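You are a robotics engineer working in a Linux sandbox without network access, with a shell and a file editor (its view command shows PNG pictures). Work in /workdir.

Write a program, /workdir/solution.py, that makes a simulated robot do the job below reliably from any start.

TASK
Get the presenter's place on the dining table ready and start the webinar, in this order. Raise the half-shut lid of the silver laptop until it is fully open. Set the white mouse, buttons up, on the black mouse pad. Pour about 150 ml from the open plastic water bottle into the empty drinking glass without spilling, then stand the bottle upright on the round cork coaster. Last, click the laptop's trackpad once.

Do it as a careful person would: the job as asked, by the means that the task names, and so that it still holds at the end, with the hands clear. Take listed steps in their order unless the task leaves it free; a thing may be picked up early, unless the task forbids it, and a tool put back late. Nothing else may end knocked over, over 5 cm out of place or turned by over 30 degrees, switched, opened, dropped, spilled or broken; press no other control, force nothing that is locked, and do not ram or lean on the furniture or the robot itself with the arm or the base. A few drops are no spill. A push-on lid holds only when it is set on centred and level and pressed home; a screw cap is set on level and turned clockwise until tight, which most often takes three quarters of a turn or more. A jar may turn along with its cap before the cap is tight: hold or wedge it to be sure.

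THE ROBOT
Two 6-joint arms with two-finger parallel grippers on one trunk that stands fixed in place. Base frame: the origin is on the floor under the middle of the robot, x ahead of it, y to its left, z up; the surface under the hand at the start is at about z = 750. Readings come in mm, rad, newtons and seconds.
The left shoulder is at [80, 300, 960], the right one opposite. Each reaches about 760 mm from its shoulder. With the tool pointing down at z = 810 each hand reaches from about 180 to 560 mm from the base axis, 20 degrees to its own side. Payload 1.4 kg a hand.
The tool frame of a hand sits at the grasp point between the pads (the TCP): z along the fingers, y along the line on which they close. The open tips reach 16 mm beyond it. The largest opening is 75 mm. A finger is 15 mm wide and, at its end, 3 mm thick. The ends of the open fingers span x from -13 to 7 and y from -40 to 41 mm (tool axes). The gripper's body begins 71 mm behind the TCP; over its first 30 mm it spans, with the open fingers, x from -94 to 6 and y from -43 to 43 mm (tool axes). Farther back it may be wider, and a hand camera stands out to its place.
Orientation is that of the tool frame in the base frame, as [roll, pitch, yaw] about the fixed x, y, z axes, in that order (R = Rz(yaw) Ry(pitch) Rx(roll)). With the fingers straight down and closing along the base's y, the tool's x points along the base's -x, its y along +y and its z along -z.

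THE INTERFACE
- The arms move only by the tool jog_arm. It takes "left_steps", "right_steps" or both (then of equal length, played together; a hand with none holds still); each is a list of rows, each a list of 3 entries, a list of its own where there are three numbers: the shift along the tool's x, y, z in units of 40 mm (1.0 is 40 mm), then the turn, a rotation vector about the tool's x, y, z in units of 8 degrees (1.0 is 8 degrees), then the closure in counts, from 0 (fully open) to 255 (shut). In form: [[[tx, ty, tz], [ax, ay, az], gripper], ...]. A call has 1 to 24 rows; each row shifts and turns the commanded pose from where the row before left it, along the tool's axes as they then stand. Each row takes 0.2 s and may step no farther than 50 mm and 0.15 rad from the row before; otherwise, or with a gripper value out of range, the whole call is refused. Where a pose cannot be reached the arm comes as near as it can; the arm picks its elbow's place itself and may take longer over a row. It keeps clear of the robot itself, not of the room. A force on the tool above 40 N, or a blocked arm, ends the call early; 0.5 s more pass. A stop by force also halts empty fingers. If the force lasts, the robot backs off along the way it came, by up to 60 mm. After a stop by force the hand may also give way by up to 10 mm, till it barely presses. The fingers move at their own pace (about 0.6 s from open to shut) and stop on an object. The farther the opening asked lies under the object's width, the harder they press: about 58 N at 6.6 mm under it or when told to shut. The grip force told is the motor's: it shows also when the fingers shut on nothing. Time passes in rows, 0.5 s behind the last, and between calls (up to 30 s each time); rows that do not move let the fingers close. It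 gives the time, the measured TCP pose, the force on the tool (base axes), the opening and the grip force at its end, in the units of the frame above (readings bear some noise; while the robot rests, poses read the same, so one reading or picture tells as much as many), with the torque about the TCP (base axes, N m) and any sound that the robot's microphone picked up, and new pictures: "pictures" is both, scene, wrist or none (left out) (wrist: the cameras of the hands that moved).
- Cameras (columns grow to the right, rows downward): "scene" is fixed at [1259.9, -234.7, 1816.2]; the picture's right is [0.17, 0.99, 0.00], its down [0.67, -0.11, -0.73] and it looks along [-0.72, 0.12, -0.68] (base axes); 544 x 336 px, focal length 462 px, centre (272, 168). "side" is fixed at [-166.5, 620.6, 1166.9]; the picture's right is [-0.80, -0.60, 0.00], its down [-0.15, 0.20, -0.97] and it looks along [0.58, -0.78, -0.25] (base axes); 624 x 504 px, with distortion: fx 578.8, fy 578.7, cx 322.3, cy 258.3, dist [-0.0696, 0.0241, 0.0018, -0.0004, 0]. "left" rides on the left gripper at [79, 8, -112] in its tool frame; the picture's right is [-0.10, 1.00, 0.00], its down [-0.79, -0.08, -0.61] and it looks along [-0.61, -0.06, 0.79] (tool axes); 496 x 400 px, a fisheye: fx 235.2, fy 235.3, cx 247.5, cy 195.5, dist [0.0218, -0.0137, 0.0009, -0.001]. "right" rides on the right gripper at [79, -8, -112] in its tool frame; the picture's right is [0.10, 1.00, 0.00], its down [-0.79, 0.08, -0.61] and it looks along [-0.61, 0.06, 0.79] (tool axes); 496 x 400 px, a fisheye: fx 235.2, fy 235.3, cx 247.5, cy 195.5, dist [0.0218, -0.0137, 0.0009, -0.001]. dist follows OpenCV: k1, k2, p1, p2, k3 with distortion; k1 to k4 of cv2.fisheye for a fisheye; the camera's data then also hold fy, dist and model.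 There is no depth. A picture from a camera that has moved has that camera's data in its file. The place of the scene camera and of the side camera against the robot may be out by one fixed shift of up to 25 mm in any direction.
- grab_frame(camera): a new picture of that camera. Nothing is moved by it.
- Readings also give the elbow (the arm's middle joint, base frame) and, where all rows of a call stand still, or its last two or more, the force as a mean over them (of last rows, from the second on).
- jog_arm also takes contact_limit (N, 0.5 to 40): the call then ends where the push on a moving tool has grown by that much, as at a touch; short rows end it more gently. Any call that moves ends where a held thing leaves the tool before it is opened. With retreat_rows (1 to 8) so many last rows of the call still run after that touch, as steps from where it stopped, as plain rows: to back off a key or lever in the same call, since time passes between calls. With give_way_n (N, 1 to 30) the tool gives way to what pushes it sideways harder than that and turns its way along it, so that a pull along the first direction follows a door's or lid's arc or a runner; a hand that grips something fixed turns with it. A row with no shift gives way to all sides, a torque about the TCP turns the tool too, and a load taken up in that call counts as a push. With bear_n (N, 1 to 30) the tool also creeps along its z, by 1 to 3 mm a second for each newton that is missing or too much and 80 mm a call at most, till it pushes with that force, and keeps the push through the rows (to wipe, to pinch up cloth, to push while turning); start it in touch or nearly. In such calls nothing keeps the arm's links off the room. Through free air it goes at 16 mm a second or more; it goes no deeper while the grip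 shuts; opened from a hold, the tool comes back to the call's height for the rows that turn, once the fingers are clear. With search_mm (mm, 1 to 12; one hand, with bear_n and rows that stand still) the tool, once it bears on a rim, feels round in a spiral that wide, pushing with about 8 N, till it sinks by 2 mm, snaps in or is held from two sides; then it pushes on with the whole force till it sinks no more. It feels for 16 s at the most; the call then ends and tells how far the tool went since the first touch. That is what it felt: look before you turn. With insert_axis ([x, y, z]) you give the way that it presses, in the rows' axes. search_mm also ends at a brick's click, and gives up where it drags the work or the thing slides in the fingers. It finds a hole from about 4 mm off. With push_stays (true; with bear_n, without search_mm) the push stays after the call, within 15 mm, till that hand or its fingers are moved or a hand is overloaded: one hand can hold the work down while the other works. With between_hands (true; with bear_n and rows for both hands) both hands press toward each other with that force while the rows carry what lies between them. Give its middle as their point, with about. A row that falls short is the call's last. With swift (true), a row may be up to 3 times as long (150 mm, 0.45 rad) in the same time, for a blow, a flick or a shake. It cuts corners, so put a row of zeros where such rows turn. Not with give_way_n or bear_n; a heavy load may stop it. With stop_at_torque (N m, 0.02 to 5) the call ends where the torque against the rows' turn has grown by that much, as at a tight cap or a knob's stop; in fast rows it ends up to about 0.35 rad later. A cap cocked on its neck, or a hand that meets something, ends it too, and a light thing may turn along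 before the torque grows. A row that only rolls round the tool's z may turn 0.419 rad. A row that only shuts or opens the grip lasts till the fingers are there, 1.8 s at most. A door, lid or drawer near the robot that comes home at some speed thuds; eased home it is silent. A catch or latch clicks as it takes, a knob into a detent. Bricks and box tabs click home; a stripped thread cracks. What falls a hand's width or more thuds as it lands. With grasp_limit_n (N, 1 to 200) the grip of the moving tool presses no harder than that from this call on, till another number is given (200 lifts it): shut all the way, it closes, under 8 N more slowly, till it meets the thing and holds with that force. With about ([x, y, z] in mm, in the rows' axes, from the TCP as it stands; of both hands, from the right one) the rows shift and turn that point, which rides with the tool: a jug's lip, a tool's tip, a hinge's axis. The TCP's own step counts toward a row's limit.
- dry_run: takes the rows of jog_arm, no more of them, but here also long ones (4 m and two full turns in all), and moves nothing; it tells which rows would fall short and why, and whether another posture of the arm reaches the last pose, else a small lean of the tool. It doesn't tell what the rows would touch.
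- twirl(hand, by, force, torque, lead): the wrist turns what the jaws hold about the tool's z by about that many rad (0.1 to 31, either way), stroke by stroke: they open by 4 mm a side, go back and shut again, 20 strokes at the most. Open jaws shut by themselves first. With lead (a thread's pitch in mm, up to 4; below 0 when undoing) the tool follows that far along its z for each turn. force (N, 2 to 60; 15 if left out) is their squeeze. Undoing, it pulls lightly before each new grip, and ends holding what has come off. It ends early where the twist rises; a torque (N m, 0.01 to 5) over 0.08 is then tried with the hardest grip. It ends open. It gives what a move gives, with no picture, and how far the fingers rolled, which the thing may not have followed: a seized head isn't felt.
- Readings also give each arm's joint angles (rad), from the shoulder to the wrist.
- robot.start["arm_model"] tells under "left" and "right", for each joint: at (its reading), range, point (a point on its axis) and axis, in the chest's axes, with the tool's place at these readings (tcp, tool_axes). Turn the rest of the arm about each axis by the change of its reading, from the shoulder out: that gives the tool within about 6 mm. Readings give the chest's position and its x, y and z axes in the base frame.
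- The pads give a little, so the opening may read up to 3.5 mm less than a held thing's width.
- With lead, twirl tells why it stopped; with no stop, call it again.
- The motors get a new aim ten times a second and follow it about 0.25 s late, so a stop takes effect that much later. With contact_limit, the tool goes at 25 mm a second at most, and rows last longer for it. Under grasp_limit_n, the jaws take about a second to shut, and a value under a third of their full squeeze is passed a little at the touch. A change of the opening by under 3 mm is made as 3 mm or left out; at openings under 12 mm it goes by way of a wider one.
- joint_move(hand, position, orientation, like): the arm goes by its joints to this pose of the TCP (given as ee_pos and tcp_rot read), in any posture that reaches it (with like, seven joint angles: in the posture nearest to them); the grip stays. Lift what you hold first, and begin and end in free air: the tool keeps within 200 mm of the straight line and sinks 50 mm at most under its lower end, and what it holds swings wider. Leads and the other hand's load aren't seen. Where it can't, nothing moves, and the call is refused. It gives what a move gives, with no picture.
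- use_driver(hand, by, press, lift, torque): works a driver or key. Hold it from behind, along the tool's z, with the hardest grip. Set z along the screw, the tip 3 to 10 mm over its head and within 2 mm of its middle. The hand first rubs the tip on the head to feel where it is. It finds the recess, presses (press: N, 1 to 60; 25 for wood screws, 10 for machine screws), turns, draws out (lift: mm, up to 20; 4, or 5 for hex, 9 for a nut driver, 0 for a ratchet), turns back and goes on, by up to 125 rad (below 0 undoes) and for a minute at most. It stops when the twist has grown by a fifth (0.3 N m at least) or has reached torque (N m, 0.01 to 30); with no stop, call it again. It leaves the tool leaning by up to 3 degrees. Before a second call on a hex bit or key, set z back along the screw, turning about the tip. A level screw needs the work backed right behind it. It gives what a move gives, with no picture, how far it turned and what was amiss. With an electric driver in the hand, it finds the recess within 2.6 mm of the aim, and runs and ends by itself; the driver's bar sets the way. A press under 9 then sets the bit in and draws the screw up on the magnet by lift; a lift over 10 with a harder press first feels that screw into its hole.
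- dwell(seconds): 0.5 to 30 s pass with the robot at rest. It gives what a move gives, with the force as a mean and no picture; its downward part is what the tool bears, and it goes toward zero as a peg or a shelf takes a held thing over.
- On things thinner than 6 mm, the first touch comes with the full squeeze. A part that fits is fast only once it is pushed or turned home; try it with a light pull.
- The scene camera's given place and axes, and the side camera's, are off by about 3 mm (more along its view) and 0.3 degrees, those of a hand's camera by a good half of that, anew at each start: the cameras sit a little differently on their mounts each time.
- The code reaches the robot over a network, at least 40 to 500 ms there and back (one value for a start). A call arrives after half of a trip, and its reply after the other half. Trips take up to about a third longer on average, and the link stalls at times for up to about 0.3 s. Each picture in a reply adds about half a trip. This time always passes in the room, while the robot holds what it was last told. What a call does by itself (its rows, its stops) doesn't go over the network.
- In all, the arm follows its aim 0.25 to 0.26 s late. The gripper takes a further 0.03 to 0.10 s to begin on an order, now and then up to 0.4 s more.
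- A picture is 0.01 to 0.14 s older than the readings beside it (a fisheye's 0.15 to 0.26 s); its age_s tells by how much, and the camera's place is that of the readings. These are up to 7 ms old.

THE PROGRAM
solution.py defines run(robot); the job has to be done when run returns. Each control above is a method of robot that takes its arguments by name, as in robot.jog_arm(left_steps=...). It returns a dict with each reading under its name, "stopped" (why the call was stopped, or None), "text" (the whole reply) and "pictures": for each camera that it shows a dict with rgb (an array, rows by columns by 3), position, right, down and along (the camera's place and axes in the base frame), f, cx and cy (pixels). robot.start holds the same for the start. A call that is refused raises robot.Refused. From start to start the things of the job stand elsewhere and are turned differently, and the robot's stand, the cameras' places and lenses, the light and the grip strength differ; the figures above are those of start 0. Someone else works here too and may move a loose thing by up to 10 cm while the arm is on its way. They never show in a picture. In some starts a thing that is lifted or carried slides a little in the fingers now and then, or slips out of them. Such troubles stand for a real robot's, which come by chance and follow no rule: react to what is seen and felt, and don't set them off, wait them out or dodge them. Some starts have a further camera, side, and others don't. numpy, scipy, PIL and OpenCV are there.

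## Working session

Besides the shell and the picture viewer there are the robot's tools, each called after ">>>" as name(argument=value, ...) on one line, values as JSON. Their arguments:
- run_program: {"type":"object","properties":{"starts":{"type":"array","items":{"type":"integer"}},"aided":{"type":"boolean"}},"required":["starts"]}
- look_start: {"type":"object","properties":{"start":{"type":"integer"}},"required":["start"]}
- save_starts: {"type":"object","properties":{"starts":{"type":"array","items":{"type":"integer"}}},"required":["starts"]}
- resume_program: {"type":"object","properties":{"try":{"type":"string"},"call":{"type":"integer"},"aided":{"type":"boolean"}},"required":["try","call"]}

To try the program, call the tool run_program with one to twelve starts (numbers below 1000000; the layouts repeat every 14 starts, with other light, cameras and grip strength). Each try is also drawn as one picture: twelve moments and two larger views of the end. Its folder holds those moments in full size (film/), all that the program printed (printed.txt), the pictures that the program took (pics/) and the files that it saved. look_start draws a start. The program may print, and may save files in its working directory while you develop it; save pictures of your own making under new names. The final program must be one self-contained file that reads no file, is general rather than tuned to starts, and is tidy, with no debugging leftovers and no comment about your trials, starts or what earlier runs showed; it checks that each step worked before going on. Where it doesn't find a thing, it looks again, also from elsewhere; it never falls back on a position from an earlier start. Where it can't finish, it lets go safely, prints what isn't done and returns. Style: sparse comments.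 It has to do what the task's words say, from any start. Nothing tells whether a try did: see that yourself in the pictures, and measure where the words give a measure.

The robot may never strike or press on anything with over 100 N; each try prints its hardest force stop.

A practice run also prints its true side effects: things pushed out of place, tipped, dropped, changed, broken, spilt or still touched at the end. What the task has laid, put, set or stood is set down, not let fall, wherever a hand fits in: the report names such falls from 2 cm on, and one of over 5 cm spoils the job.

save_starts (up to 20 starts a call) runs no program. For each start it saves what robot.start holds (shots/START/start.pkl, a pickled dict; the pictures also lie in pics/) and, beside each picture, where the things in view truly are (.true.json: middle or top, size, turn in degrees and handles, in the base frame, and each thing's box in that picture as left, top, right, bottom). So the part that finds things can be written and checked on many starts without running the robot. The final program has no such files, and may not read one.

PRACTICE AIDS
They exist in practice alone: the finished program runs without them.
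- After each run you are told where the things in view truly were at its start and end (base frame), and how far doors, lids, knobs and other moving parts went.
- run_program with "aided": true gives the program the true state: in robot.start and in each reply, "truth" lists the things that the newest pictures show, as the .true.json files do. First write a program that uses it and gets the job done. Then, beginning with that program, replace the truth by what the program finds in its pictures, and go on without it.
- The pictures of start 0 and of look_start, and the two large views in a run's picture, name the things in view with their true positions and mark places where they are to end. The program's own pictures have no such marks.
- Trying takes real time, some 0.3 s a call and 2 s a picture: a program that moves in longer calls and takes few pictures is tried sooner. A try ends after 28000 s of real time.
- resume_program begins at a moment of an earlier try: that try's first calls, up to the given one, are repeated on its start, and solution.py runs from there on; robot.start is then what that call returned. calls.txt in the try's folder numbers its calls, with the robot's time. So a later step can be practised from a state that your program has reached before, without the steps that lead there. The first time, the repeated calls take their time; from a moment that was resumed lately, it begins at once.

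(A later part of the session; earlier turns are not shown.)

>>> run_program(starts=[1,3,4,6,16,12], aided=true)

```text
start 1: the program ran to its end; ended at 681 s after 532 calls; force stops 0; side effects: none; picture: runs/042_start1/film.png
truly, at the start (base frame, mm): laptop lid middle [626.0, 288.0, 847.0], turned to 44.8 degrees (shut 0.0, open 105.0); computer mouse middle [474.0, -14.0, 764.0], turned 156.0 degrees; mouse pad middle [370.0, 160.0, 762.0], turned 45.0 degrees; water bottle middle [735.0, 30.0, 856.0], turned 84.0 degrees; drinking glass middle [614.0, -158.0, 805.0], turned 171.0 degrees; cork coaster middle [758.0, -232.0, 753.0], turned 105.0 degrees; trackpad middle [596.0, 396.0, 765.0], slid to -0.0 (shut 0.0, open 1.0); right arrow key middle [489.0, 298.0, 764.0], slid to -0.0 (shut 0.0, open 2.0); right shift key middle [505.0, 282.0, 764.0], slid to -0.0 (shut 0.0, open 2.0); down arrow key middle [507.0, 303.0, 764.0], slid to -0.0 (shut 0.0, open 2.0); enter key middle [506.0, 262.0, 764.0], slid to -0.0 (shut 0.0, open 2.0); backslash key middle [504.0, 242.0, 764.0], slid to -0.0 (shut 0.0, open 2.0); up arrow key middle [526.0, 308.0, 764.0], slid to -0.0 (shut 0.0, open 2.0); delete key middle [514.0, 225.0, 764.0], slid to -0.0 (shut 0.0, open 2.0); right bracket key middle [523.0, 247.0, 764.0], slid to -0.0 (shut 0.0, open 2.0); quote key middle [531.0, 270.0, 764.0], slid to -0.0 (shut 0.0, open 2.0)
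truly, at the end (base frame, mm): laptop lid middle [656.0, 177.0, 869.0], turned to 106.9 degrees (shut 0.0, open 105.0); computer mouse middle [371.0, 152.0, 768.0], turned 75.0 degrees; mouse pad middle [370.0, 160.0, 762.0], turned 45.0 degrees; water bottle middle [755.0, -233.0, 862.0], turned 68.0 degrees; drinking glass middle [614.0, -158.0, 805.0], turned 171.0 degrees; cork coaster middle [758.0, -232.0, 753.0], turned 105.0 degrees; trackpad middle [597.0, 395.0, 766.0], slid to -0.0 (shut 0.0, open 1.0); right mouse button middle [350.0, 173.0, 771.0], slid to -0.0 (shut 0.0, open 1.0); left mouse button middle [342.0, 143.0, 771.0], slid to -0.0 (shut 0.0, open 1.0); right arrow key middle [490.0, 296.0, 765.0], slid to -0.0 (shut 0.0, open 2.0); down arrow key middle [508.0, 302.0, 765.0], slid to -0.0 (shut 0.0, open 2.0); right shift key middle [506.0, 281.0, 765.0], slid to -0.0 (shut 0.0, open 2.0); enter key middle [507.0, 261.0, 765.0], slid to -0.0 (shut 0.0, open 2.0); backslash key middle [505.0, 241.0, 765.0], slid to -0.0 (shut 0.0, open 2.0); up arrow key middle [527.0, 307.0, 765.0], slid to -0.0 (shut 0.0, open 2.0); delete key middle [515.0, 224.0, 765.0], slid to -0.0 (shut 0.0, open 2.0)
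truly, parts that move: laptop lid turns from 0 (shut) to 105 (open) degrees: 44.8 at the start, 44.8 to 106.9 on the way, 106.9 at the end; trackpad slides from 0 (shut) to 1 (open) mm: -0 at the start, -0 to 1 on the way, -0 at the end; right arrow key slides from 0 (shut) to 2 (open) mm: -0 at the start, -0 to -0 on the way, -0 at the end; right shift key slides from 0 (shut) to 2 (open) mm: -0 at the start, -0 to -0 on the way, -0 at the end; down arrow key slides from 0 (shut) to 2 (open) mm: -0 at the start, -0 to -0 on the way, -0 at the end; enter key slides from 0 (shut) to 2 (open) mm: -0 at the start, -0 to -0 on the way, -0 at the end; backslash key slides from 0 (shut) to 2 (open) mm: -0 at the start, -0 to -0 on the way, -0 at the end; up arrow key slides from 0 (shut) to 2 (open) mm: -0 at the start, -0 to -0 on the way, -0 at the end
Trying anew to set the mouse on its pad: stopped in row 11 (right hand): the held thing left the tool; the commanded pose is now the measured one
Trying anew to set the mouse on its pad: the mouse has slipped
Trying anew to pour the water: the bottle has slipped
All done, with about 141 ml in the glass.

start 3: the program ran to its end; ended at 626 s after 487 calls; force stops 0; side effects: none; picture: runs/042_start3/film.png
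truly, at the start (base frame, mm): laptop lid middle [596.0, 111.0, 847.0], turned to 44.7 degrees (shut 0.0, open 105.0); computer mouse middle [271.0, -9.0, 764.0], turned 160.0 degrees; mouse pad middle [324.0, 202.0, 762.0], turned 0.0 degrees; water bottle middle [470.0, -98.0, 856.0], turned 155.0 degrees; drinking glass middle [464.0, -214.0, 805.0], turned -171.0 degrees; cork coaster middle [412.0, -329.0, 753.0], turned 5.0 degrees; trackpad middle [651.0, 209.0, 765.0], slid to -0.0 (shut 0.0, open 1.0); right arrow key middle [506.0, 215.0, 764.0], slid to -0.0 (shut 0.0, open 2.0); enter key middle [493.0, 178.0, 764.0], slid to -0.0 (shut 0.0, open 2.0); down arrow key middle [523.0, 205.0, 764.0], slid to -0.0 (shut 0.0, open 2.0); backslash key middle [478.0, 165.0, 764.0], slid to -0.0 (shut 0.0, open 2.0); delete key middle [473.0, 145.0, 764.0], slid to -0.0 (shut 0.0, open 2.0); right bracket key middle [495.0, 155.0, 764.0], slid to -0.0 (shut 0.0, open 2.0); up arrow key middle [539.0, 196.0, 764.0], slid to -0.0 (shut 0.0, open 2.0); quote key middle [516.0, 165.0, 764.0], slid to -0.0 (shut 0.0, open 2.0); lid middle [550.0, -400.0, 756.0], turned 0.0 degrees
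truly, at the end (base frame, mm): laptop lid middle [539.0, 11.0, 869.0], turned to 107.3 degrees (shut 0.0, open 105.0); computer mouse middle [317.0, 186.0, 768.0], turned -74.0 degrees; mouse pad middle [324.0, 202.0, 762.0], turned 0.0 degrees; water bottle middle [415.0, -331.0, 862.0], turned -130.0 degrees; drinking glass middle [464.0, -214.0, 805.0], turned -171.0 degrees; cork coaster middle [412.0, -329.0, 753.0], turned 5.0 degrees; trackpad middle [651.0, 207.0, 766.0], slid to -0.0 (shut 0.0, open 1.0); left mouse button middle [338.0, 208.0, 771.0], slid to -0.0 (shut 0.0, open 1.0); right mouse button middle [346.0, 178.0, 771.0], slid to -0.0 (shut 0.0, open 1.0); backslash key middle [477.0, 164.0, 765.0], slid to -0.0 (shut 0.0, open 2.0); right arrow key middle [506.0, 214.0, 765.0], slid to -0.0 (shut 0.0, open 2.0); enter key middle [493.0, 177.0, 765.0], slid to -0.0 (shut 0.0, open 2.0); power key middle [460.0, 132.0, 765.0], slid to -0.0 (shut 0.0, open 2.0); delete key middle [472.0, 145.0, 765.0], slid to -0.0 (shut 0.0, open 2.0); right shift key middle [507.0, 191.0, 765.0], slid to -0.0 (shut 0.0, open 2.0); right bracket key middle [494.0, 154.0, 765.0], slid to -0.0 (shut 0.0, open 2.0)
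truly, parts that move: laptop lid turns from 0 (shut) to 105 (open) degrees: 44.7 at the start, 44.7 to 107.3 on the way, 107.3 at the end; trackpad slides from 0 (shut) to 1 (open) mm: -0 at the start, -0 to 1 on the way, -0 at the end; right arrow key slides from 0 (shut) to 2 (open) mm: -0 at the start, -0 to -0 on the way, -0 at the end; enter key slides from 0 (shut) to 2 (open) mm: -0 at the start, -0 to -0 on the way, -0 at the end; down arrow key slides from 0 (shut) to 2 (open) mm: -0 at the start, -0 to -0 on the way, -0 at the end; backslash key slides from 0 (shut) to 2 (open) mm: -0 at the start, -0 to -0 on the way, -0 at the end; delete key slides from 0 (shut) to 2 (open) mm: -0 at the start, -0 to -0 on the way, -0 at the end; right bracket key slides from 0 (shut) to 2 (open) mm: -0 at the start, -0 to -0 on the way, -0 at the end
Trying anew to set the mouse on its pad: the mouse has slipped
Trying anew to pour the water: the bottle has slid in the fingers
All done, with about 147 ml in the glass.

start 4: the program ran to its end; ended at 279 s after 149 calls; force stops 0; side effects: mouse tipped; mouse on the floor; mouse was dropped, not set down; picture: runs/042_start4/film.png
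truly, at the start (base frame, mm): laptop lid middle [646.0, 111.0, 847.0], turned to 44.8 degrees (shut 0.0, open 105.0); computer mouse middle [326.0, -26.0, 764.0], turned -59.0 degrees; mouse pad middle [374.0, 202.0, 762.0], turned 0.0 degrees; water bottle middle [532.0, -190.0, 856.0], turned 126.0 degrees; drinking glass middle [340.0, -179.0, 805.0], turned 161.0 degrees; cork coaster middle [349.0, -312.0, 753.0], turned 30.0 degrees; trackpad middle [701.0, 209.0, 765.0], slid to -0.0 (shut 0.0, open 1.0); right arrow key middle [556.0, 215.0, 764.0], slid to -0.0 (shut 0.0, open 2.0); backslash key middle [528.0, 165.0, 764.0], slid to -0.0 (shut 0.0, open 2.0); enter key middle [543.0, 178.0, 764.0], slid to -0.0 (shut 0.0, open 2.0); right shift key middle [557.0, 192.0, 764.0], slid to -0.0 (shut 0.0, open 2.0); down arrow key middle [573.0, 205.0, 764.0], slid to -0.0 (shut 0.0, open 2.0); delete key middle [523.0, 145.0, 764.0], slid to -0.0 (shut 0.0, open 2.0); quote key middle [566.0, 165.0, 764.0], slid to -0.0 (shut 0.0, open 2.0); up arrow key middle [589.0, 196.0, 764.0], slid to -0.0 (shut 0.0, open 2.0); slash key middle [584.0, 177.0, 764.0], slid to -0.0 (shut 0.0, open 2.0)
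truly, at the end (base frame, mm): laptop lid middle [589.0, 10.0, 869.0], turned to 107.3 degrees (shut 0.0, open 105.0); computer mouse middle [375.0, 18.0, 13.0], turned -69.0 degrees; mouse pad middle [374.0, 202.0, 762.0], turned 0.0 degrees; water bottle middle [532.0, -190.0, 856.0], turned 126.0 degrees; drinking glass middle [340.0, -179.0, 805.0], turned 161.0 degrees; cork coaster middle [349.0, -312.0, 753.0], turned 30.0 degrees; trackpad middle [701.0, 207.0, 766.0], slid to -0.0 (shut 0.0, open 1.0); backslash key middle [527.0, 163.0, 765.0], slid to -0.0 (shut 0.0, open 2.0); power key middle [510.0, 132.0, 765.0], slid to -0.0 (shut 0.0, open 2.0); right arrow key middle [556.0, 213.0, 765.0], slid to -0.0 (shut 0.0, open 2.0); delete key middle [522.0, 144.0, 765.0], slid to -0.0 (shut 0.0, open 2.0); enter key middle [543.0, 176.0, 765.0], slid to -0.0 (shut 0.0, open 2.0); right shift key middle [557.0, 191.0, 765.0], slid to -0.0 (shut 0.0, open 2.0); right bracket key middle [544.0, 154.0, 765.0], slid to -0.0 (shut 0.0, open 2.0); louder key middle [527.0, 122.0, 765.0], slid to -0.0 (shut 0.0, open 2.0); down arrow key middle [572.0, 204.0, 765.0], slid to -0.0 (shut 0.0, open 2.0)
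truly, parts that move: laptop lid turns from 0 (shut) to 105 (open) degrees: 44.8 at the start, 44.8 to 107.3 on the way, 107.3 at the end; trackpad slides from 0 (shut) to 1 (open) mm: -0 at the start, -0 to -0 on the way, -0 at the end; right arrow key slides from 0 (shut) to 2 (open) mm: -0 at the start, -0 to -0 on the way, -0 at the end; backslash key slides from 0 (shut) to 2 (open) mm: -0 at the start, -0 to -0 on the way, -0 at the end; enter key slides from 0 (shut) to 2 (open) mm: -0 at the start, -0 to -0 on the way, -0 at the end; right shift key slides from 0 (shut) to 2 (open) mm: -0 at the start, -0 to -0 on the way, -0 at the end; down arrow key slides from 0 (shut) to 2 (open) mm: -0 at the start, -0 to -0 on the way, -0 at the end; delete key slides from 0 (shut) to 2 (open) mm: -0 at the start, -0 to -0 on the way, -0 at the end
Trying anew to set the mouse on its pad: the mouse has slipped
Stopped: the mouse was not found
Not done: set the mouse on its pad; pour the water; stand the bottle on the coaster; click the trackpad

start 6: the program ran to its end; ended at 666 s after 447 calls; force stops 0; side effects: none; picture: runs/042_start6/film.png
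truly, at the start (base frame, mm): laptop lid middle [596.0, 61.0, 847.0], turned to 44.8 degrees (shut 0.0, open 105.0); computer mouse middle [275.0, -92.0, 764.0], turned 54.0 degrees; mouse pad middle [324.0, 152.0, 762.0], turned 0.0 degrees; water bottle middle [556.0, -306.0, 856.0], turned 162.0 degrees; drinking glass middle [425.0, -151.0, 805.0], turned -88.0 degrees; cork coaster middle [310.0, -366.0, 753.0], turned -179.0 degrees; trackpad middle [651.0, 159.0, 765.0], slid to -0.0 (shut 0.0, open 1.0); right arrow key middle [506.0, 165.0, 764.0], slid to -0.0 (shut 0.0, open 2.0); down arrow key middle [523.0, 155.0, 764.0], slid to -0.0 (shut 0.0, open 2.0); right shift key middle [507.0, 142.0, 764.0], slid to -0.0 (shut 0.0, open 2.0); enter key middle [493.0, 128.0, 764.0], slid to -0.0 (shut 0.0, open 2.0); backslash key middle [478.0, 115.0, 764.0], slid to -0.0 (shut 0.0, open 2.0); up arrow key middle [539.0, 146.0, 764.0], slid to -0.0 (shut 0.0, open 2.0); lid middle [550.0, -450.0, 756.0], turned 0.0 degrees; right bracket key middle [495.0, 105.0, 764.0], slid to -0.0 (shut 0.0, open 2.0); delete key middle [473.0, 95.0, 764.0], slid to -0.0 (shut 0.0, open 2.0)
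truly, at the end (base frame, mm): laptop lid middle [538.0, -40.0, 869.0], turned to 107.5 degrees (shut 0.0, open 105.0); computer mouse middle [317.0, 133.0, 768.0], turned 105.0 degrees; mouse pad middle [324.0, 152.0, 762.0], turned 0.0 degrees; water bottle middle [314.0, -365.0, 862.0], turned 64.0 degrees; drinking glass middle [425.0, -151.0, 805.0], turned -88.0 degrees; cork coaster middle [310.0, -366.0, 753.0], turned -179.0 degrees; trackpad middle [651.0, 157.0, 766.0], slid to -0.0 (shut 0.0, open 1.0); right mouse button middle [288.0, 142.0, 771.0], slid to -0.0 (shut 0.0, open 1.0); mouse wheel middle [292.0, 127.0, 772.0], turned to 1.7 degrees (shut 0.0, open 360.0); left mouse button middle [296.0, 111.0, 771.0], slid to -0.0 (shut 0.0, open 1.0); right arrow key middle [506.0, 164.0, 765.0], slid to -0.0 (shut 0.0, open 2.0); backslash key middle [477.0, 114.0, 765.0], slid to -0.0 (shut 0.0, open 2.0); enter key middle [493.0, 127.0, 765.0], slid to -0.0 (shut 0.0, open 2.0); right shift key middle [507.0, 141.0, 765.0], slid to -0.0 (shut 0.0, open 2.0); delete key middle [472.0, 95.0, 765.0], slid to -0.0 (shut 0.0, open 2.0); down arrow key middle [523.0, 154.0, 765.0], slid to -0.0 (shut 0.0, open 2.0)
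truly, parts that move: laptop lid turns from 0 (shut) to 105 (open) degrees: 44.8 at the start, 44.8 to 107.5 on the way, 107.5 at the end; trackpad slides from 0 (shut) to 1 (open) mm: -0 at the start, -0 to 1 on the way, -0 at the end; right arrow key slides from 0 (shut) to 2 (open) mm: -0 at the start, -0 to -0 on the way, -0 at the end; down arrow key slides from 0 (shut) to 2 (open) mm: -0 at the start, -0 to -0 on the way, -0 at the end; right shift key slides from 0 (shut) to 2 (open) mm: -0 at the start, -0 to -0 on the way, -0 at the end; enter key slides from 0 (shut) to 2 (open) mm: -0 at the start, -0 to -0 on the way, -0 at the end; backslash key slides from 0 (shut) to 2 (open) mm: -0 at the start, -0 to -0 on the way, -0 at the end; up arrow key slides from 0 (shut) to 2 (open) mm: -0 at the start, -0 to -0 on the way, -0 at the end
Trying anew to set the mouse on its pad: the mouse has slipped
Trying anew to pour the water: the bottle has slipped
All done, with about 148 ml in the glass.

start 16: the program ran to its end; ended at 557 s after 466 calls; force stops 0; side effects: none; picture: runs/042_start16/film.png
truly, at the start (base frame, mm): laptop lid middle [546.0, 161.0, 847.0], turned to 44.8 degrees (shut 0.0, open 105.0); computer mouse middle [240.0, 8.0, 764.0], turned 126.0 degrees; mouse pad middle [274.0, 252.0, 762.0], turned 0.0 degrees; water bottle middle [451.0, -99.0, 856.0], turned 70.0 degrees; drinking glass middle [242.0, -152.0, 805.0], turned -115.0 degrees; cork coaster middle [348.0, -339.0, 753.0], turned 43.0 degrees; trackpad middle [601.0, 259.0, 765.0], slid to -0.0 (shut 0.0, open 1.0); lid middle [500.0, -350.0, 756.0], turned 0.0 degrees; backslash key middle [428.0, 215.0, 764.0], slid to -0.0 (shut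 0.0, open 2.0); right arrow key middle [456.0, 265.0, 764.0], slid to -0.0 (shut 0.0, open 2.0); enter key middle [443.0, 228.0, 764.0], slid to -0.0 (shut 0.0, open 2.0); delete key middle [423.0, 195.0, 764.0], slid to -0.0 (shut 0.0, open 2.0); right shift key middle [457.0, 242.0, 764.0], slid to -0.0 (shut 0.0, open 2.0); right bracket key middle [445.0, 205.0, 764.0], slid to -0.0 (shut 0.0, open 2.0); down arrow key middle [473.0, 255.0, 764.0], slid to -0.0 (shut 0.0, open 2.0); equals key middle [444.0, 184.0, 764.0], slid to -0.0 (shut 0.0, open 2.0)
truly, at the end (base frame, mm): laptop lid middle [489.0, 61.0, 869.0], turned to 106.7 degrees (shut 0.0, open 105.0); computer mouse middle [271.0, 235.0, 768.0], turned 59.0 degrees; mouse pad middle [274.0, 252.0, 762.0], turned 0.0 degrees; water bottle middle [347.0, -333.0, 862.0], turned 29.0 degrees; drinking glass middle [242.0, -152.0, 805.0], turned -115.0 degrees; cork coaster middle [348.0, -339.0, 753.0], turned 43.0 degrees; trackpad middle [601.0, 257.0, 766.0], slid to -0.0 (shut 0.0, open 1.0); right mouse button middle [257.0, 262.0, 771.0], slid to -0.0 (shut 0.0, open 1.0); left mouse button middle [241.0, 235.0, 771.0], slid to -0.0 (shut 0.0, open 1.0); backslash key middle [427.0, 214.0, 765.0], slid to -0.0 (shut 0.0, open 2.0); power key middle [410.0, 182.0, 765.0], slid to -0.0 (shut 0.0, open 2.0); right arrow key middle [456.0, 264.0, 765.0], slid to -0.0 (shut 0.0, open 2.0); delete key middle [422.0, 195.0, 765.0], slid to -0.0 (shut 0.0, open 2.0); enter key middle [443.0, 227.0, 765.0], slid to -0.0 (shut 0.0, open 2.0); right shift key middle [457.0, 241.0, 765.0], slid to -0.0 (shut 0.0, open 2.0); right bracket key middle [444.0, 204.0, 765.0], slid to -0.0 (shut 0.0, open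 2.0)
truly, parts that move: laptop lid turns from 0 (shut) to 105 (open) degrees: 44.8 at the start, 44.8 to 106.7 on the way, 106.7 at the end; trackpad slides from 0 (shut) to 1 (open) mm: -0 at the start, -0 to 1 on the way, -0 at the end; backslash key slides from 0 (shut) to 2 (open) mm: -0 at the start, -0 to -0 on the way, -0 at the end; right arrow key slides from 0 (shut) to 2 (open) mm: -0 at the start, -0 to -0 on the way, -0 at the end; enter key slides from 0 (shut) to 2 (open) mm: -0 at the start, -0 to -0 on the way, -0 at the end; delete key slides from 0 (shut) to 2 (open) mm: -0 at the start, -0 to -0 on the way, -0 at the end; right shift key slides from 0 (shut) to 2 (open) mm: -0 at the start, -0 to -0 on the way, -0 at the end; right bracket key slides from 0 (shut) to 2 (open) mm: -0 at the start, -0 to -0 on the way, -0 at the end
Trying anew to set the mouse on its pad: the mouse has slipped
Trying anew to pour the water: the bottle has slipped
All done, with about 139 ml in the glass.

start 12: the program ran to its end; ended at 581 s after 491 calls; force stops 0; side effects: none; picture: runs/042_start12/film.png
truly, at the start (base frame, mm): laptop lid middle [646.0, 111.0, 847.0], turned to 44.8 degrees (shut 0.0, open 105.0); computer mouse middle [351.0, -46.0, 764.0], turned -114.0 degrees; mouse pad middle [374.0, 202.0, 762.0], turned 0.0 degrees; water bottle middle [543.0, -122.0, 856.0], turned 72.0 degrees; drinking glass middle [319.0, -156.0, 805.0], turned -31.0 degrees; cork coaster middle [561.0, -316.0, 753.0], turned 85.0 degrees; trackpad middle [701.0, 209.0, 765.0], slid to -0.0 (shut 0.0, open 1.0); right arrow key middle [556.0, 215.0, 764.0], slid to -0.0 (shut 0.0, open 2.0); down arrow key middle [573.0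, 205.0, 764.0], slid to -0.0 (shut 0.0, open 2.0); power key middle [510.0, 133.0, 764.0], slid to -0.0 (shut 0.0, open 2.0); up arrow key middle [589.0, 196.0, 764.0], slid to -0.0 (shut 0.0, open 2.0); lid middle [600.0, -400.0, 756.0], turned 0.0 degrees; right mouse button middle [368.0, -71.0, 767.0], slid to -0.0 (shut 0.0, open 1.0); left arrow key middle [606.0, 187.0, 764.0], slid to -0.0 (shut 0.0, open 2.0); mouse wheel middle [374.0, -56.0, 768.0], turned to 0.0 degrees (shut 0.0, open 360.0); left mouse button middle [381.0, -42.0, 767.0], slid to -0.0 (shut 0.0, open 1.0)
truly, at the end (base frame, mm): laptop lid middle [589.0, 12.0, 870.0], turned to 106.5 degrees (shut 0.0, open 105.0); computer mouse middle [366.0, 186.0, 768.0], turned -92.0 degrees; mouse pad middle [374.0, 202.0, 762.0], turned 0.0 degrees; water bottle middle [559.0, -316.0, 862.0], turned 20.0 degrees; drinking glass middle [319.0, -156.0, 805.0], turned -31.0 degrees; cork coaster middle [561.0, -316.0, 753.0], turned 85.0 degrees; trackpad middle [701.0, 207.0, 766.0], slid to -0.0 (shut 0.0, open 1.0); left mouse button middle [392.0, 201.0, 771.0], slid to -0.0 (shut 0.0, open 1.0); right mouse button middle [391.0, 170.0, 771.0], slid to -0.0 (shut 0.0, open 1.0); backslash key middle [527.0, 164.0, 765.0], slid to -0.0 (shut 0.0, open 2.0); power key middle [510.0, 132.0, 765.0], slid to -0.0 (shut 0.0, open 2.0); right arrow key middle [556.0, 214.0, 765.0], slid to -0.0 (shut 0.0, open 2.0); delete key middle [522.0, 145.0, 765.0], slid to -0.0 (shut 0.0, open 2.0); enter key middle [543.0, 177.0, 765.0], slid to -0.0 (shut 0.0, open 2.0); right shift key middle [557.0, 191.0, 765.0], slid to -0.0 (shut 0.0, open 2.0); right bracket key middle [544.0, 154.0, 765.0], slid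 to -0.0 (shut 0.0, open 2.0)
truly, parts that move: laptop lid turns from 0 (shut) to 105 (open) degrees: 44.8 at the start, 44.8 to 106.5 on the way, 106.5 at the end; trackpad slides from 0 (shut) to 1 (open) mm: -0 at the start, -0 to 1 on the way, -0 at the end; right arrow key slides from 0 (shut) to 2 (open) mm: -0 at the start, -0 to -0 on the way, -0 at the end; down arrow key slides from 0 (shut) to 2 (open) mm: -0 at the start, -0 to -0 on the way, -0 at the end; power key slides from 0 (shut) to 2 (open) mm: -0 at the start, -0 to -0 on the way, -0 at the end; up arrow key slides from 0 (shut) to 2 (open) mm: -0 at the start, -0 to -0 on the way, -0 at the end; right mouse button slides from 0 (shut) to 1 (open) mm: -0 at the start, -0 to -0 on the way, -0 at the end; left arrow key slides from 0 (shut) to 2 (open) mm: -0 at the start, -0 to -0 on the way, -0 at the end
Trying anew to set the mouse on its pad: the mouse has slipped
Trying anew to pour the water: the bottle has slid in the fingers
All done, with about 150 ml in the glass.
```

```bash
cd /workdir; ls; ls src dev bak; cat dev/build.sh; wc -l src/*.py; ls runs | tail -20
```

```text
__pycache__
bak
cache
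dev
exp
pics
runs
shots
solution.py
src
start0
view
bak:
020
025
026
037
038
039
040
041

dev:
a1.py
a10.py
a11.py
a12.py
a13.py
a14.py
a15.py
a16.py
a17.py
a18.py
a19.py
a2.py
a20.py
a21.py
a22.py
a23.py
a24.py
a25.py
a26.py
a3.py
a4.py
a5.py
a6.py
a7.py
a8.py
a9.py
all.sh
am.py
armov.py
b1.py
b1r.py
b2.py
b2r.py
b3.py
ba0.py
build.sh
checks.py
d2.py
dump.py
f1.py
f2.py
f3.py
f4.py
f5.py
fit0.py
g2.py
g3.py
g4.py
g5.py
gauge.py
grip.py
grip2.py
grips.py
h1.py
h2.py
ideal.py
inject.py
lagmax.py
lay.py
lib.py
logwrap.py
m1.py
m2.py
mask.py
mk14.py
mk15.py
mkcache.py
mkchecks.py
mont.py
ov.py
p1.py
r8.py
r9.py
replay.py
rt.py
rt2.py
scr.py
scr2.py
see0.py
short.py
show.py
slides.py
stress.py
summ.py
t121.py
t122.py
t123.py
t124.py
t125.py
t126.py
t127.py
t_cal.py
t_kin.py
t_plan.py
t_plan2.py
t_see.py
t_van.py
top.py
v1.py
verify.py
wheel.py
world_old.py

src:
ORDER
calib.py
cam.py
head.py
job.py
kin.py
plan.py
rig.py
see.py
shapes.py
watch.py
world.py
#!/bin/bash
# usage: build.sh [exp file]   (no argument: logged build; "final": plain build)
cd /workdir; : > solution.py; first=1
for f in $(cat src/ORDER); do [ -f src/$f.py ] || continue; [ $first = 1 ] || printf '\n\n' >> solution.py; first=0; cat src/$f.py >> solution.py; done
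if [ "$1" != final ]; then [ -n "$1" ] && cat $1 >> solution.py; cat dev/logwrap.py >> solution.py; fi
python3 -m py_compile solution.py && wc -l solution.py
  176 src/calib.py
   87 src/cam.py
    9 src/head.py
  424 src/job.py
  109 src/kin.py
  153 src/plan.py
  164 src/rig.py
  261 src/see.py
   91 src/shapes.py
  158 src/watch.py
  207 src/world.py
 1839 total
040_start134
040_start135
040_start136
040_start140
040_start143
040_start144
040_start145
040_start146
041_start0
041_start10
041_start13
041_start2
041_start4
041_start8
042_start1
042_start12
042_start16
042_start3
042_start4
042_start6
```

```bash
cd /workdir; mkdir -p bak/042; cp src/* bak/042/; cat src/plan.py
```

```text
def bottle_pose(grip, foot, heading):
    """The tool's pose that stands the held bottle upright on foot."""
    R = tool_axes(heading, grip[0])
    return foot - R @ bottle_grip(*grip)[0], R


def pour_poses(grip, glass, toward, spin, tilts, lift):
    """The tool's poses that hold the lip over the glass while the bottle leans by tilts."""
    tilts = np.atleast_1d(tilts)
    ahead = rot(2, toward)[:, 0]
    lean = rot(2, toward) @ rot(1, tilts) @ rot(2, -toward)
    back = np.interp(tilts, np.radians([0, 30, 55]), [85, 45, 12])
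    height = np.maximum(np.interp(tilts, np.radians([30, 60, 85]), [55, 30, 24]) + GLASS_TOP + lift,
                        28 + BOTTLE_TOP * np.cos(tilts) + 21 * np.sin(tilts))
    lip = np.r_[glass[:2], TABLE] - back[:, None] * ahead + height[:, None] * UP
    p, R = bottle_pose(grip, -BOTTLE_TOP * UP - LIP_R * ahead, toward + spin)
    return lip + lean @ p, lean @ R


def headroom(hand, grip, spin):
    """How much the lip has to be lifted for the gripper to pass well over the rim."""
    P, R = pour_poses(grip, np.zeros(3), 0, spin, np.radians(np.arange(50, 111, 10)), 0)
    tool, glass = hand_balls(hand, 62), cylinder([0, 0], GLASS_R, TABLE + GLASS_TOP)
    centres = P[:, None] + tool[:, :3] @ np.swapaxes(R, 1, 2)
    return next((lift for lift in range(0, 80, 2) if (glass(centres + lift * UP) - tool[:, 3]).min() > 16), 80)


def rate(world, hand, poses, **options):
    """How comfortably a run of poses fits: by the clearance in mm and the distance to the joints' limits."""
    Q, margin = ik(hand, *poses)
    if margin.min() < 0.04 or (len(Q) > 1 and np.abs(np.diff(Q, axis=0)).max() > 0.6):
        return -100.0
    room = world.clearance(hand, Q, **options).min()
    return min(room, 25, 120 * margin.min()) + 0.05 * min(room, 60) + 5 * min(margin.min(), 0.5)


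def approach_poses(pose, lift):
    p, R = pose
    way = 85 * unit(-R[:, 2] + lift * UP) if lift < 2 else 120 * UP - 15 * R[:, 2]
    return p + np.linspace(1, 0, 6)[:, None] * way, np.repeat(R[None], 6, 0)


def rank_stands(world, hand, grip, foot, skip):
    """Headings and ways of approach for an open hand round a bottle that stands at foot, best first."""
    out = foot - arm_base(hand)
    found = []
    for turn, lift in itertools.product(np.radians(np.arange(-100, 101, 10)), (0, 0.6, 2)):
        heading = np.arctan2(out[1], out[0]) + turn
        poses = approach_poses(bottle_pose(grip, foot, heading), lift)
        found.append((rate(world, hand, poses, skip=skip, gap=75, held=np.zeros((0, 4))) - abs(turn) - 1.5 * lift, heading, lift))
    return sorted(found, reverse=True)


def rank_pours(world, hand, grip):
    tilts = np.radians(np.arange(0, 111, 10))
    found = []
    for side, skew in itertools.product((-1, 1), np.radians([-60, -45, -30, -15, 0, 15])):
        spin = side * (np.pi / 2 + skew)
        lift = headroom(hand, grip, spin)
        for toward in np.radians(np.arange(0, 360, 15)):
            poses = pour_poses(grip, world.at["glass"], toward, spin, tilts, lift)
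            score = rate(world, hand, poses, skip=("bottle",), gap=62, held=bottle_balls(grip), slack={"glass": 12})
            found.append((score - 4 * abs(skew) - 0.5 * lift, toward, spin))
    return sorted(found, reverse=True)


def fork_poses(laptop, fork, angles, back=0.0):
    """The tool's poses with a corner of the lid between the parted fingers."""
    end, slant, flip = fork
    inward, across = -np.array([end * np.cos(slant), np.sin(slant), 0]), flip * UP
    at = np.array([end * (LAPTOP_WIDTH / 2 - 28), LAPTOP_DEPTH - 28, 6]) - np.multiply.outer(back, inward)
    axes = laptop.lid_axes(np.atleast_1d(angles))
    p = laptop.hinge + (axes @ at[..., None])[..., 0]
    return p, np.broadcast_to(axes @ np.stack([np.cross(across, inward), across, inward], -1), (len(p), 3, 3))


def fork_angle(laptop, p):
    return np.arctan2((p - laptop.hinge)[2], (p - laptop.hinge) @ laptop.front) - np.arctan2(6, LAPTOP_DEPTH - 28)


def rank_forks(world, hand):
    laptop, way, found = world.laptop, np.linspace(0, 110, 5), []
    for fork in itertools.product((-1, 1), np.radians(np.arange(-15, 91, 15)), (-1, 1)):
        stages = [fork_poses(laptop, fork, np.linspace(laptop.angle, LID_OPEN + 0.2, 10)),
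                  fork_poses(laptop, fork, laptop.angle, way), fork_poses(laptop, fork, LID_OPEN, way)]
        found.append((min(rate(world, hand, poses, skip=("lid",), gap=FORK_GAP) for poses in stages) - 2 * abs(fork[1] - 0.3), fork))
    return sorted(found, reverse=True)


def mouse_pose(place, hold):
    """Fingers across a mouse that lies at place (x, y, z, heading); hold: end, lean along and across, shift along."""
    end, lean, cant, shift = hold
    turn = rot(2, place[3] + end)
    return place[:3] + turn @ [shift, 0, MOUSE_GRIP_Z + 25 * abs(cant)], turn @ rot(0, cant) @ tool_axes(0, np.pi / 2 - lean)


def mouse_balls(hold):
    p, R = mouse_pose(np.zeros(4), hold)
    return np.array([np.r_[([x, y, 14] - p) @ R, 15] for x in (-36, -12, 12, 36) for y in (-14, 14)])


def from_above(pose, height=100.0):
    way = unit(UP - pose[1][:, 2])
    return pose[0] + np.linspace(height, 0, 5)[:, None] * way, np.repeat(pose[1][None], 5, 0)


def rate_mouse(world, hand, place, hold):
    return rate(world, hand, from_above(mouse_pose(place, hold)), skip=("mouse",), gap=70, slack={"table": 25})


def rank_mouse_puts(world, hand, goal, hold, roll):
    places = [np.r_[goal, heading] for heading in np.radians(np.arange(0, 360, 15))]
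    scores = [rate_mouse(world, hand, place, hold) - 0.5 * abs(ik(hand, *mouse_pose(place, hold))[0][5] - roll) for place in places]
    return sorted(zip(scores, places), key=lambda f: -f[0])


def rank_mouse_holds(world, hand, goal):
    picks = []
    for hold in itertools.product((0, np.pi), np.radians(np.arange(-27, 46, 9)), np.radians([0, -8, 8]), (0, -12, 12, -24, 24)):
        picks.append((rate_mouse(world, hand, world.at["mouse"], hold) - 6 * abs(hold[1]) - 35 * abs(hold[2]) - 0.17 * abs(hold[3]), hold))
    found = []
    for score, hold in sorted(picks, reverse=True)[:8]:
        put = rank_mouse_puts(world, hand, goal, hold, ik(hand, *mouse_pose(world.at["mouse"], hold))[0][5])[0][0]
        found.append((min(score, put + 10) + 0.05 * put, hold))
    return sorted(found, reverse=True)


def press_poses(hand, spot, axes, millimetres):
    """The tool's poses on the line along which the soft arm gives way to an upward push on the shut fingertips.

    Aims beyond the spot on this line press straight down, so the tips do not skid."""
    corners = np.array([[x, y, 15.5] for x in (-5, 7) for y in (-3, 3)]) @ axes.T
    q = ik(hand, spot - corners[corners[:, 2] < corners[:, 2].min() + 1].mean(0), axes)[0]
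    by_kg = droop(hand, q)
    mm_per_kg = np.linalg.norm(fk(hand, q + by_kg / 2)[0] - fk(hand, q - by_kg / 2)[0])
    return fk(hand, q - np.outer(millimetres, by_kg) / mm_per_kg)


def rank_presses(world, hand):
    """Flat fingers rate best: they bounce least."""
    laptop, found = world.laptop, []
    for off in (0, -20, 20):
        spot = laptop.hinge + TRACKPAD_AT * laptop.front + off * laptop.along + (LAPTOP_TOP - HINGE_Z) * UP
        out = spot - arm_base(hand)
        for turn, pitch, roll in itertools.product(*map(np.radians, ([-15, 0, 15], range(33, 70, 3), [0, -30, 30, -60, 60]))):
            axes = tool_axes(np.arctan2(out[1], out[0]) + turn, pitch, roll)
            if ik(hand, spot - 15 * axes[:, 2], axes)[1] > 0.1:
                poses = press_poses(hand, spot, axes, [70, 35, 0])
                centres, radii = world.spheres(hand, ik(hand, *poses)[0][2:], 0)
                heel = (laptop.base()(centres[0]) - radii)[np.linalg.norm(centres[0] - spot, axis=1) > 45].min()
                score = rate(world, hand, poses, skip=("laptop",), gap=0, slack={"table": 10})
                found.append((score + 2 * min(heel, 10) - 30 * pitch - 0.15 * abs(off) - 6 * abs(turn) - 2 * abs(roll), spot, axes))
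    return sorted(found, key=lambda f: -f[0])
```

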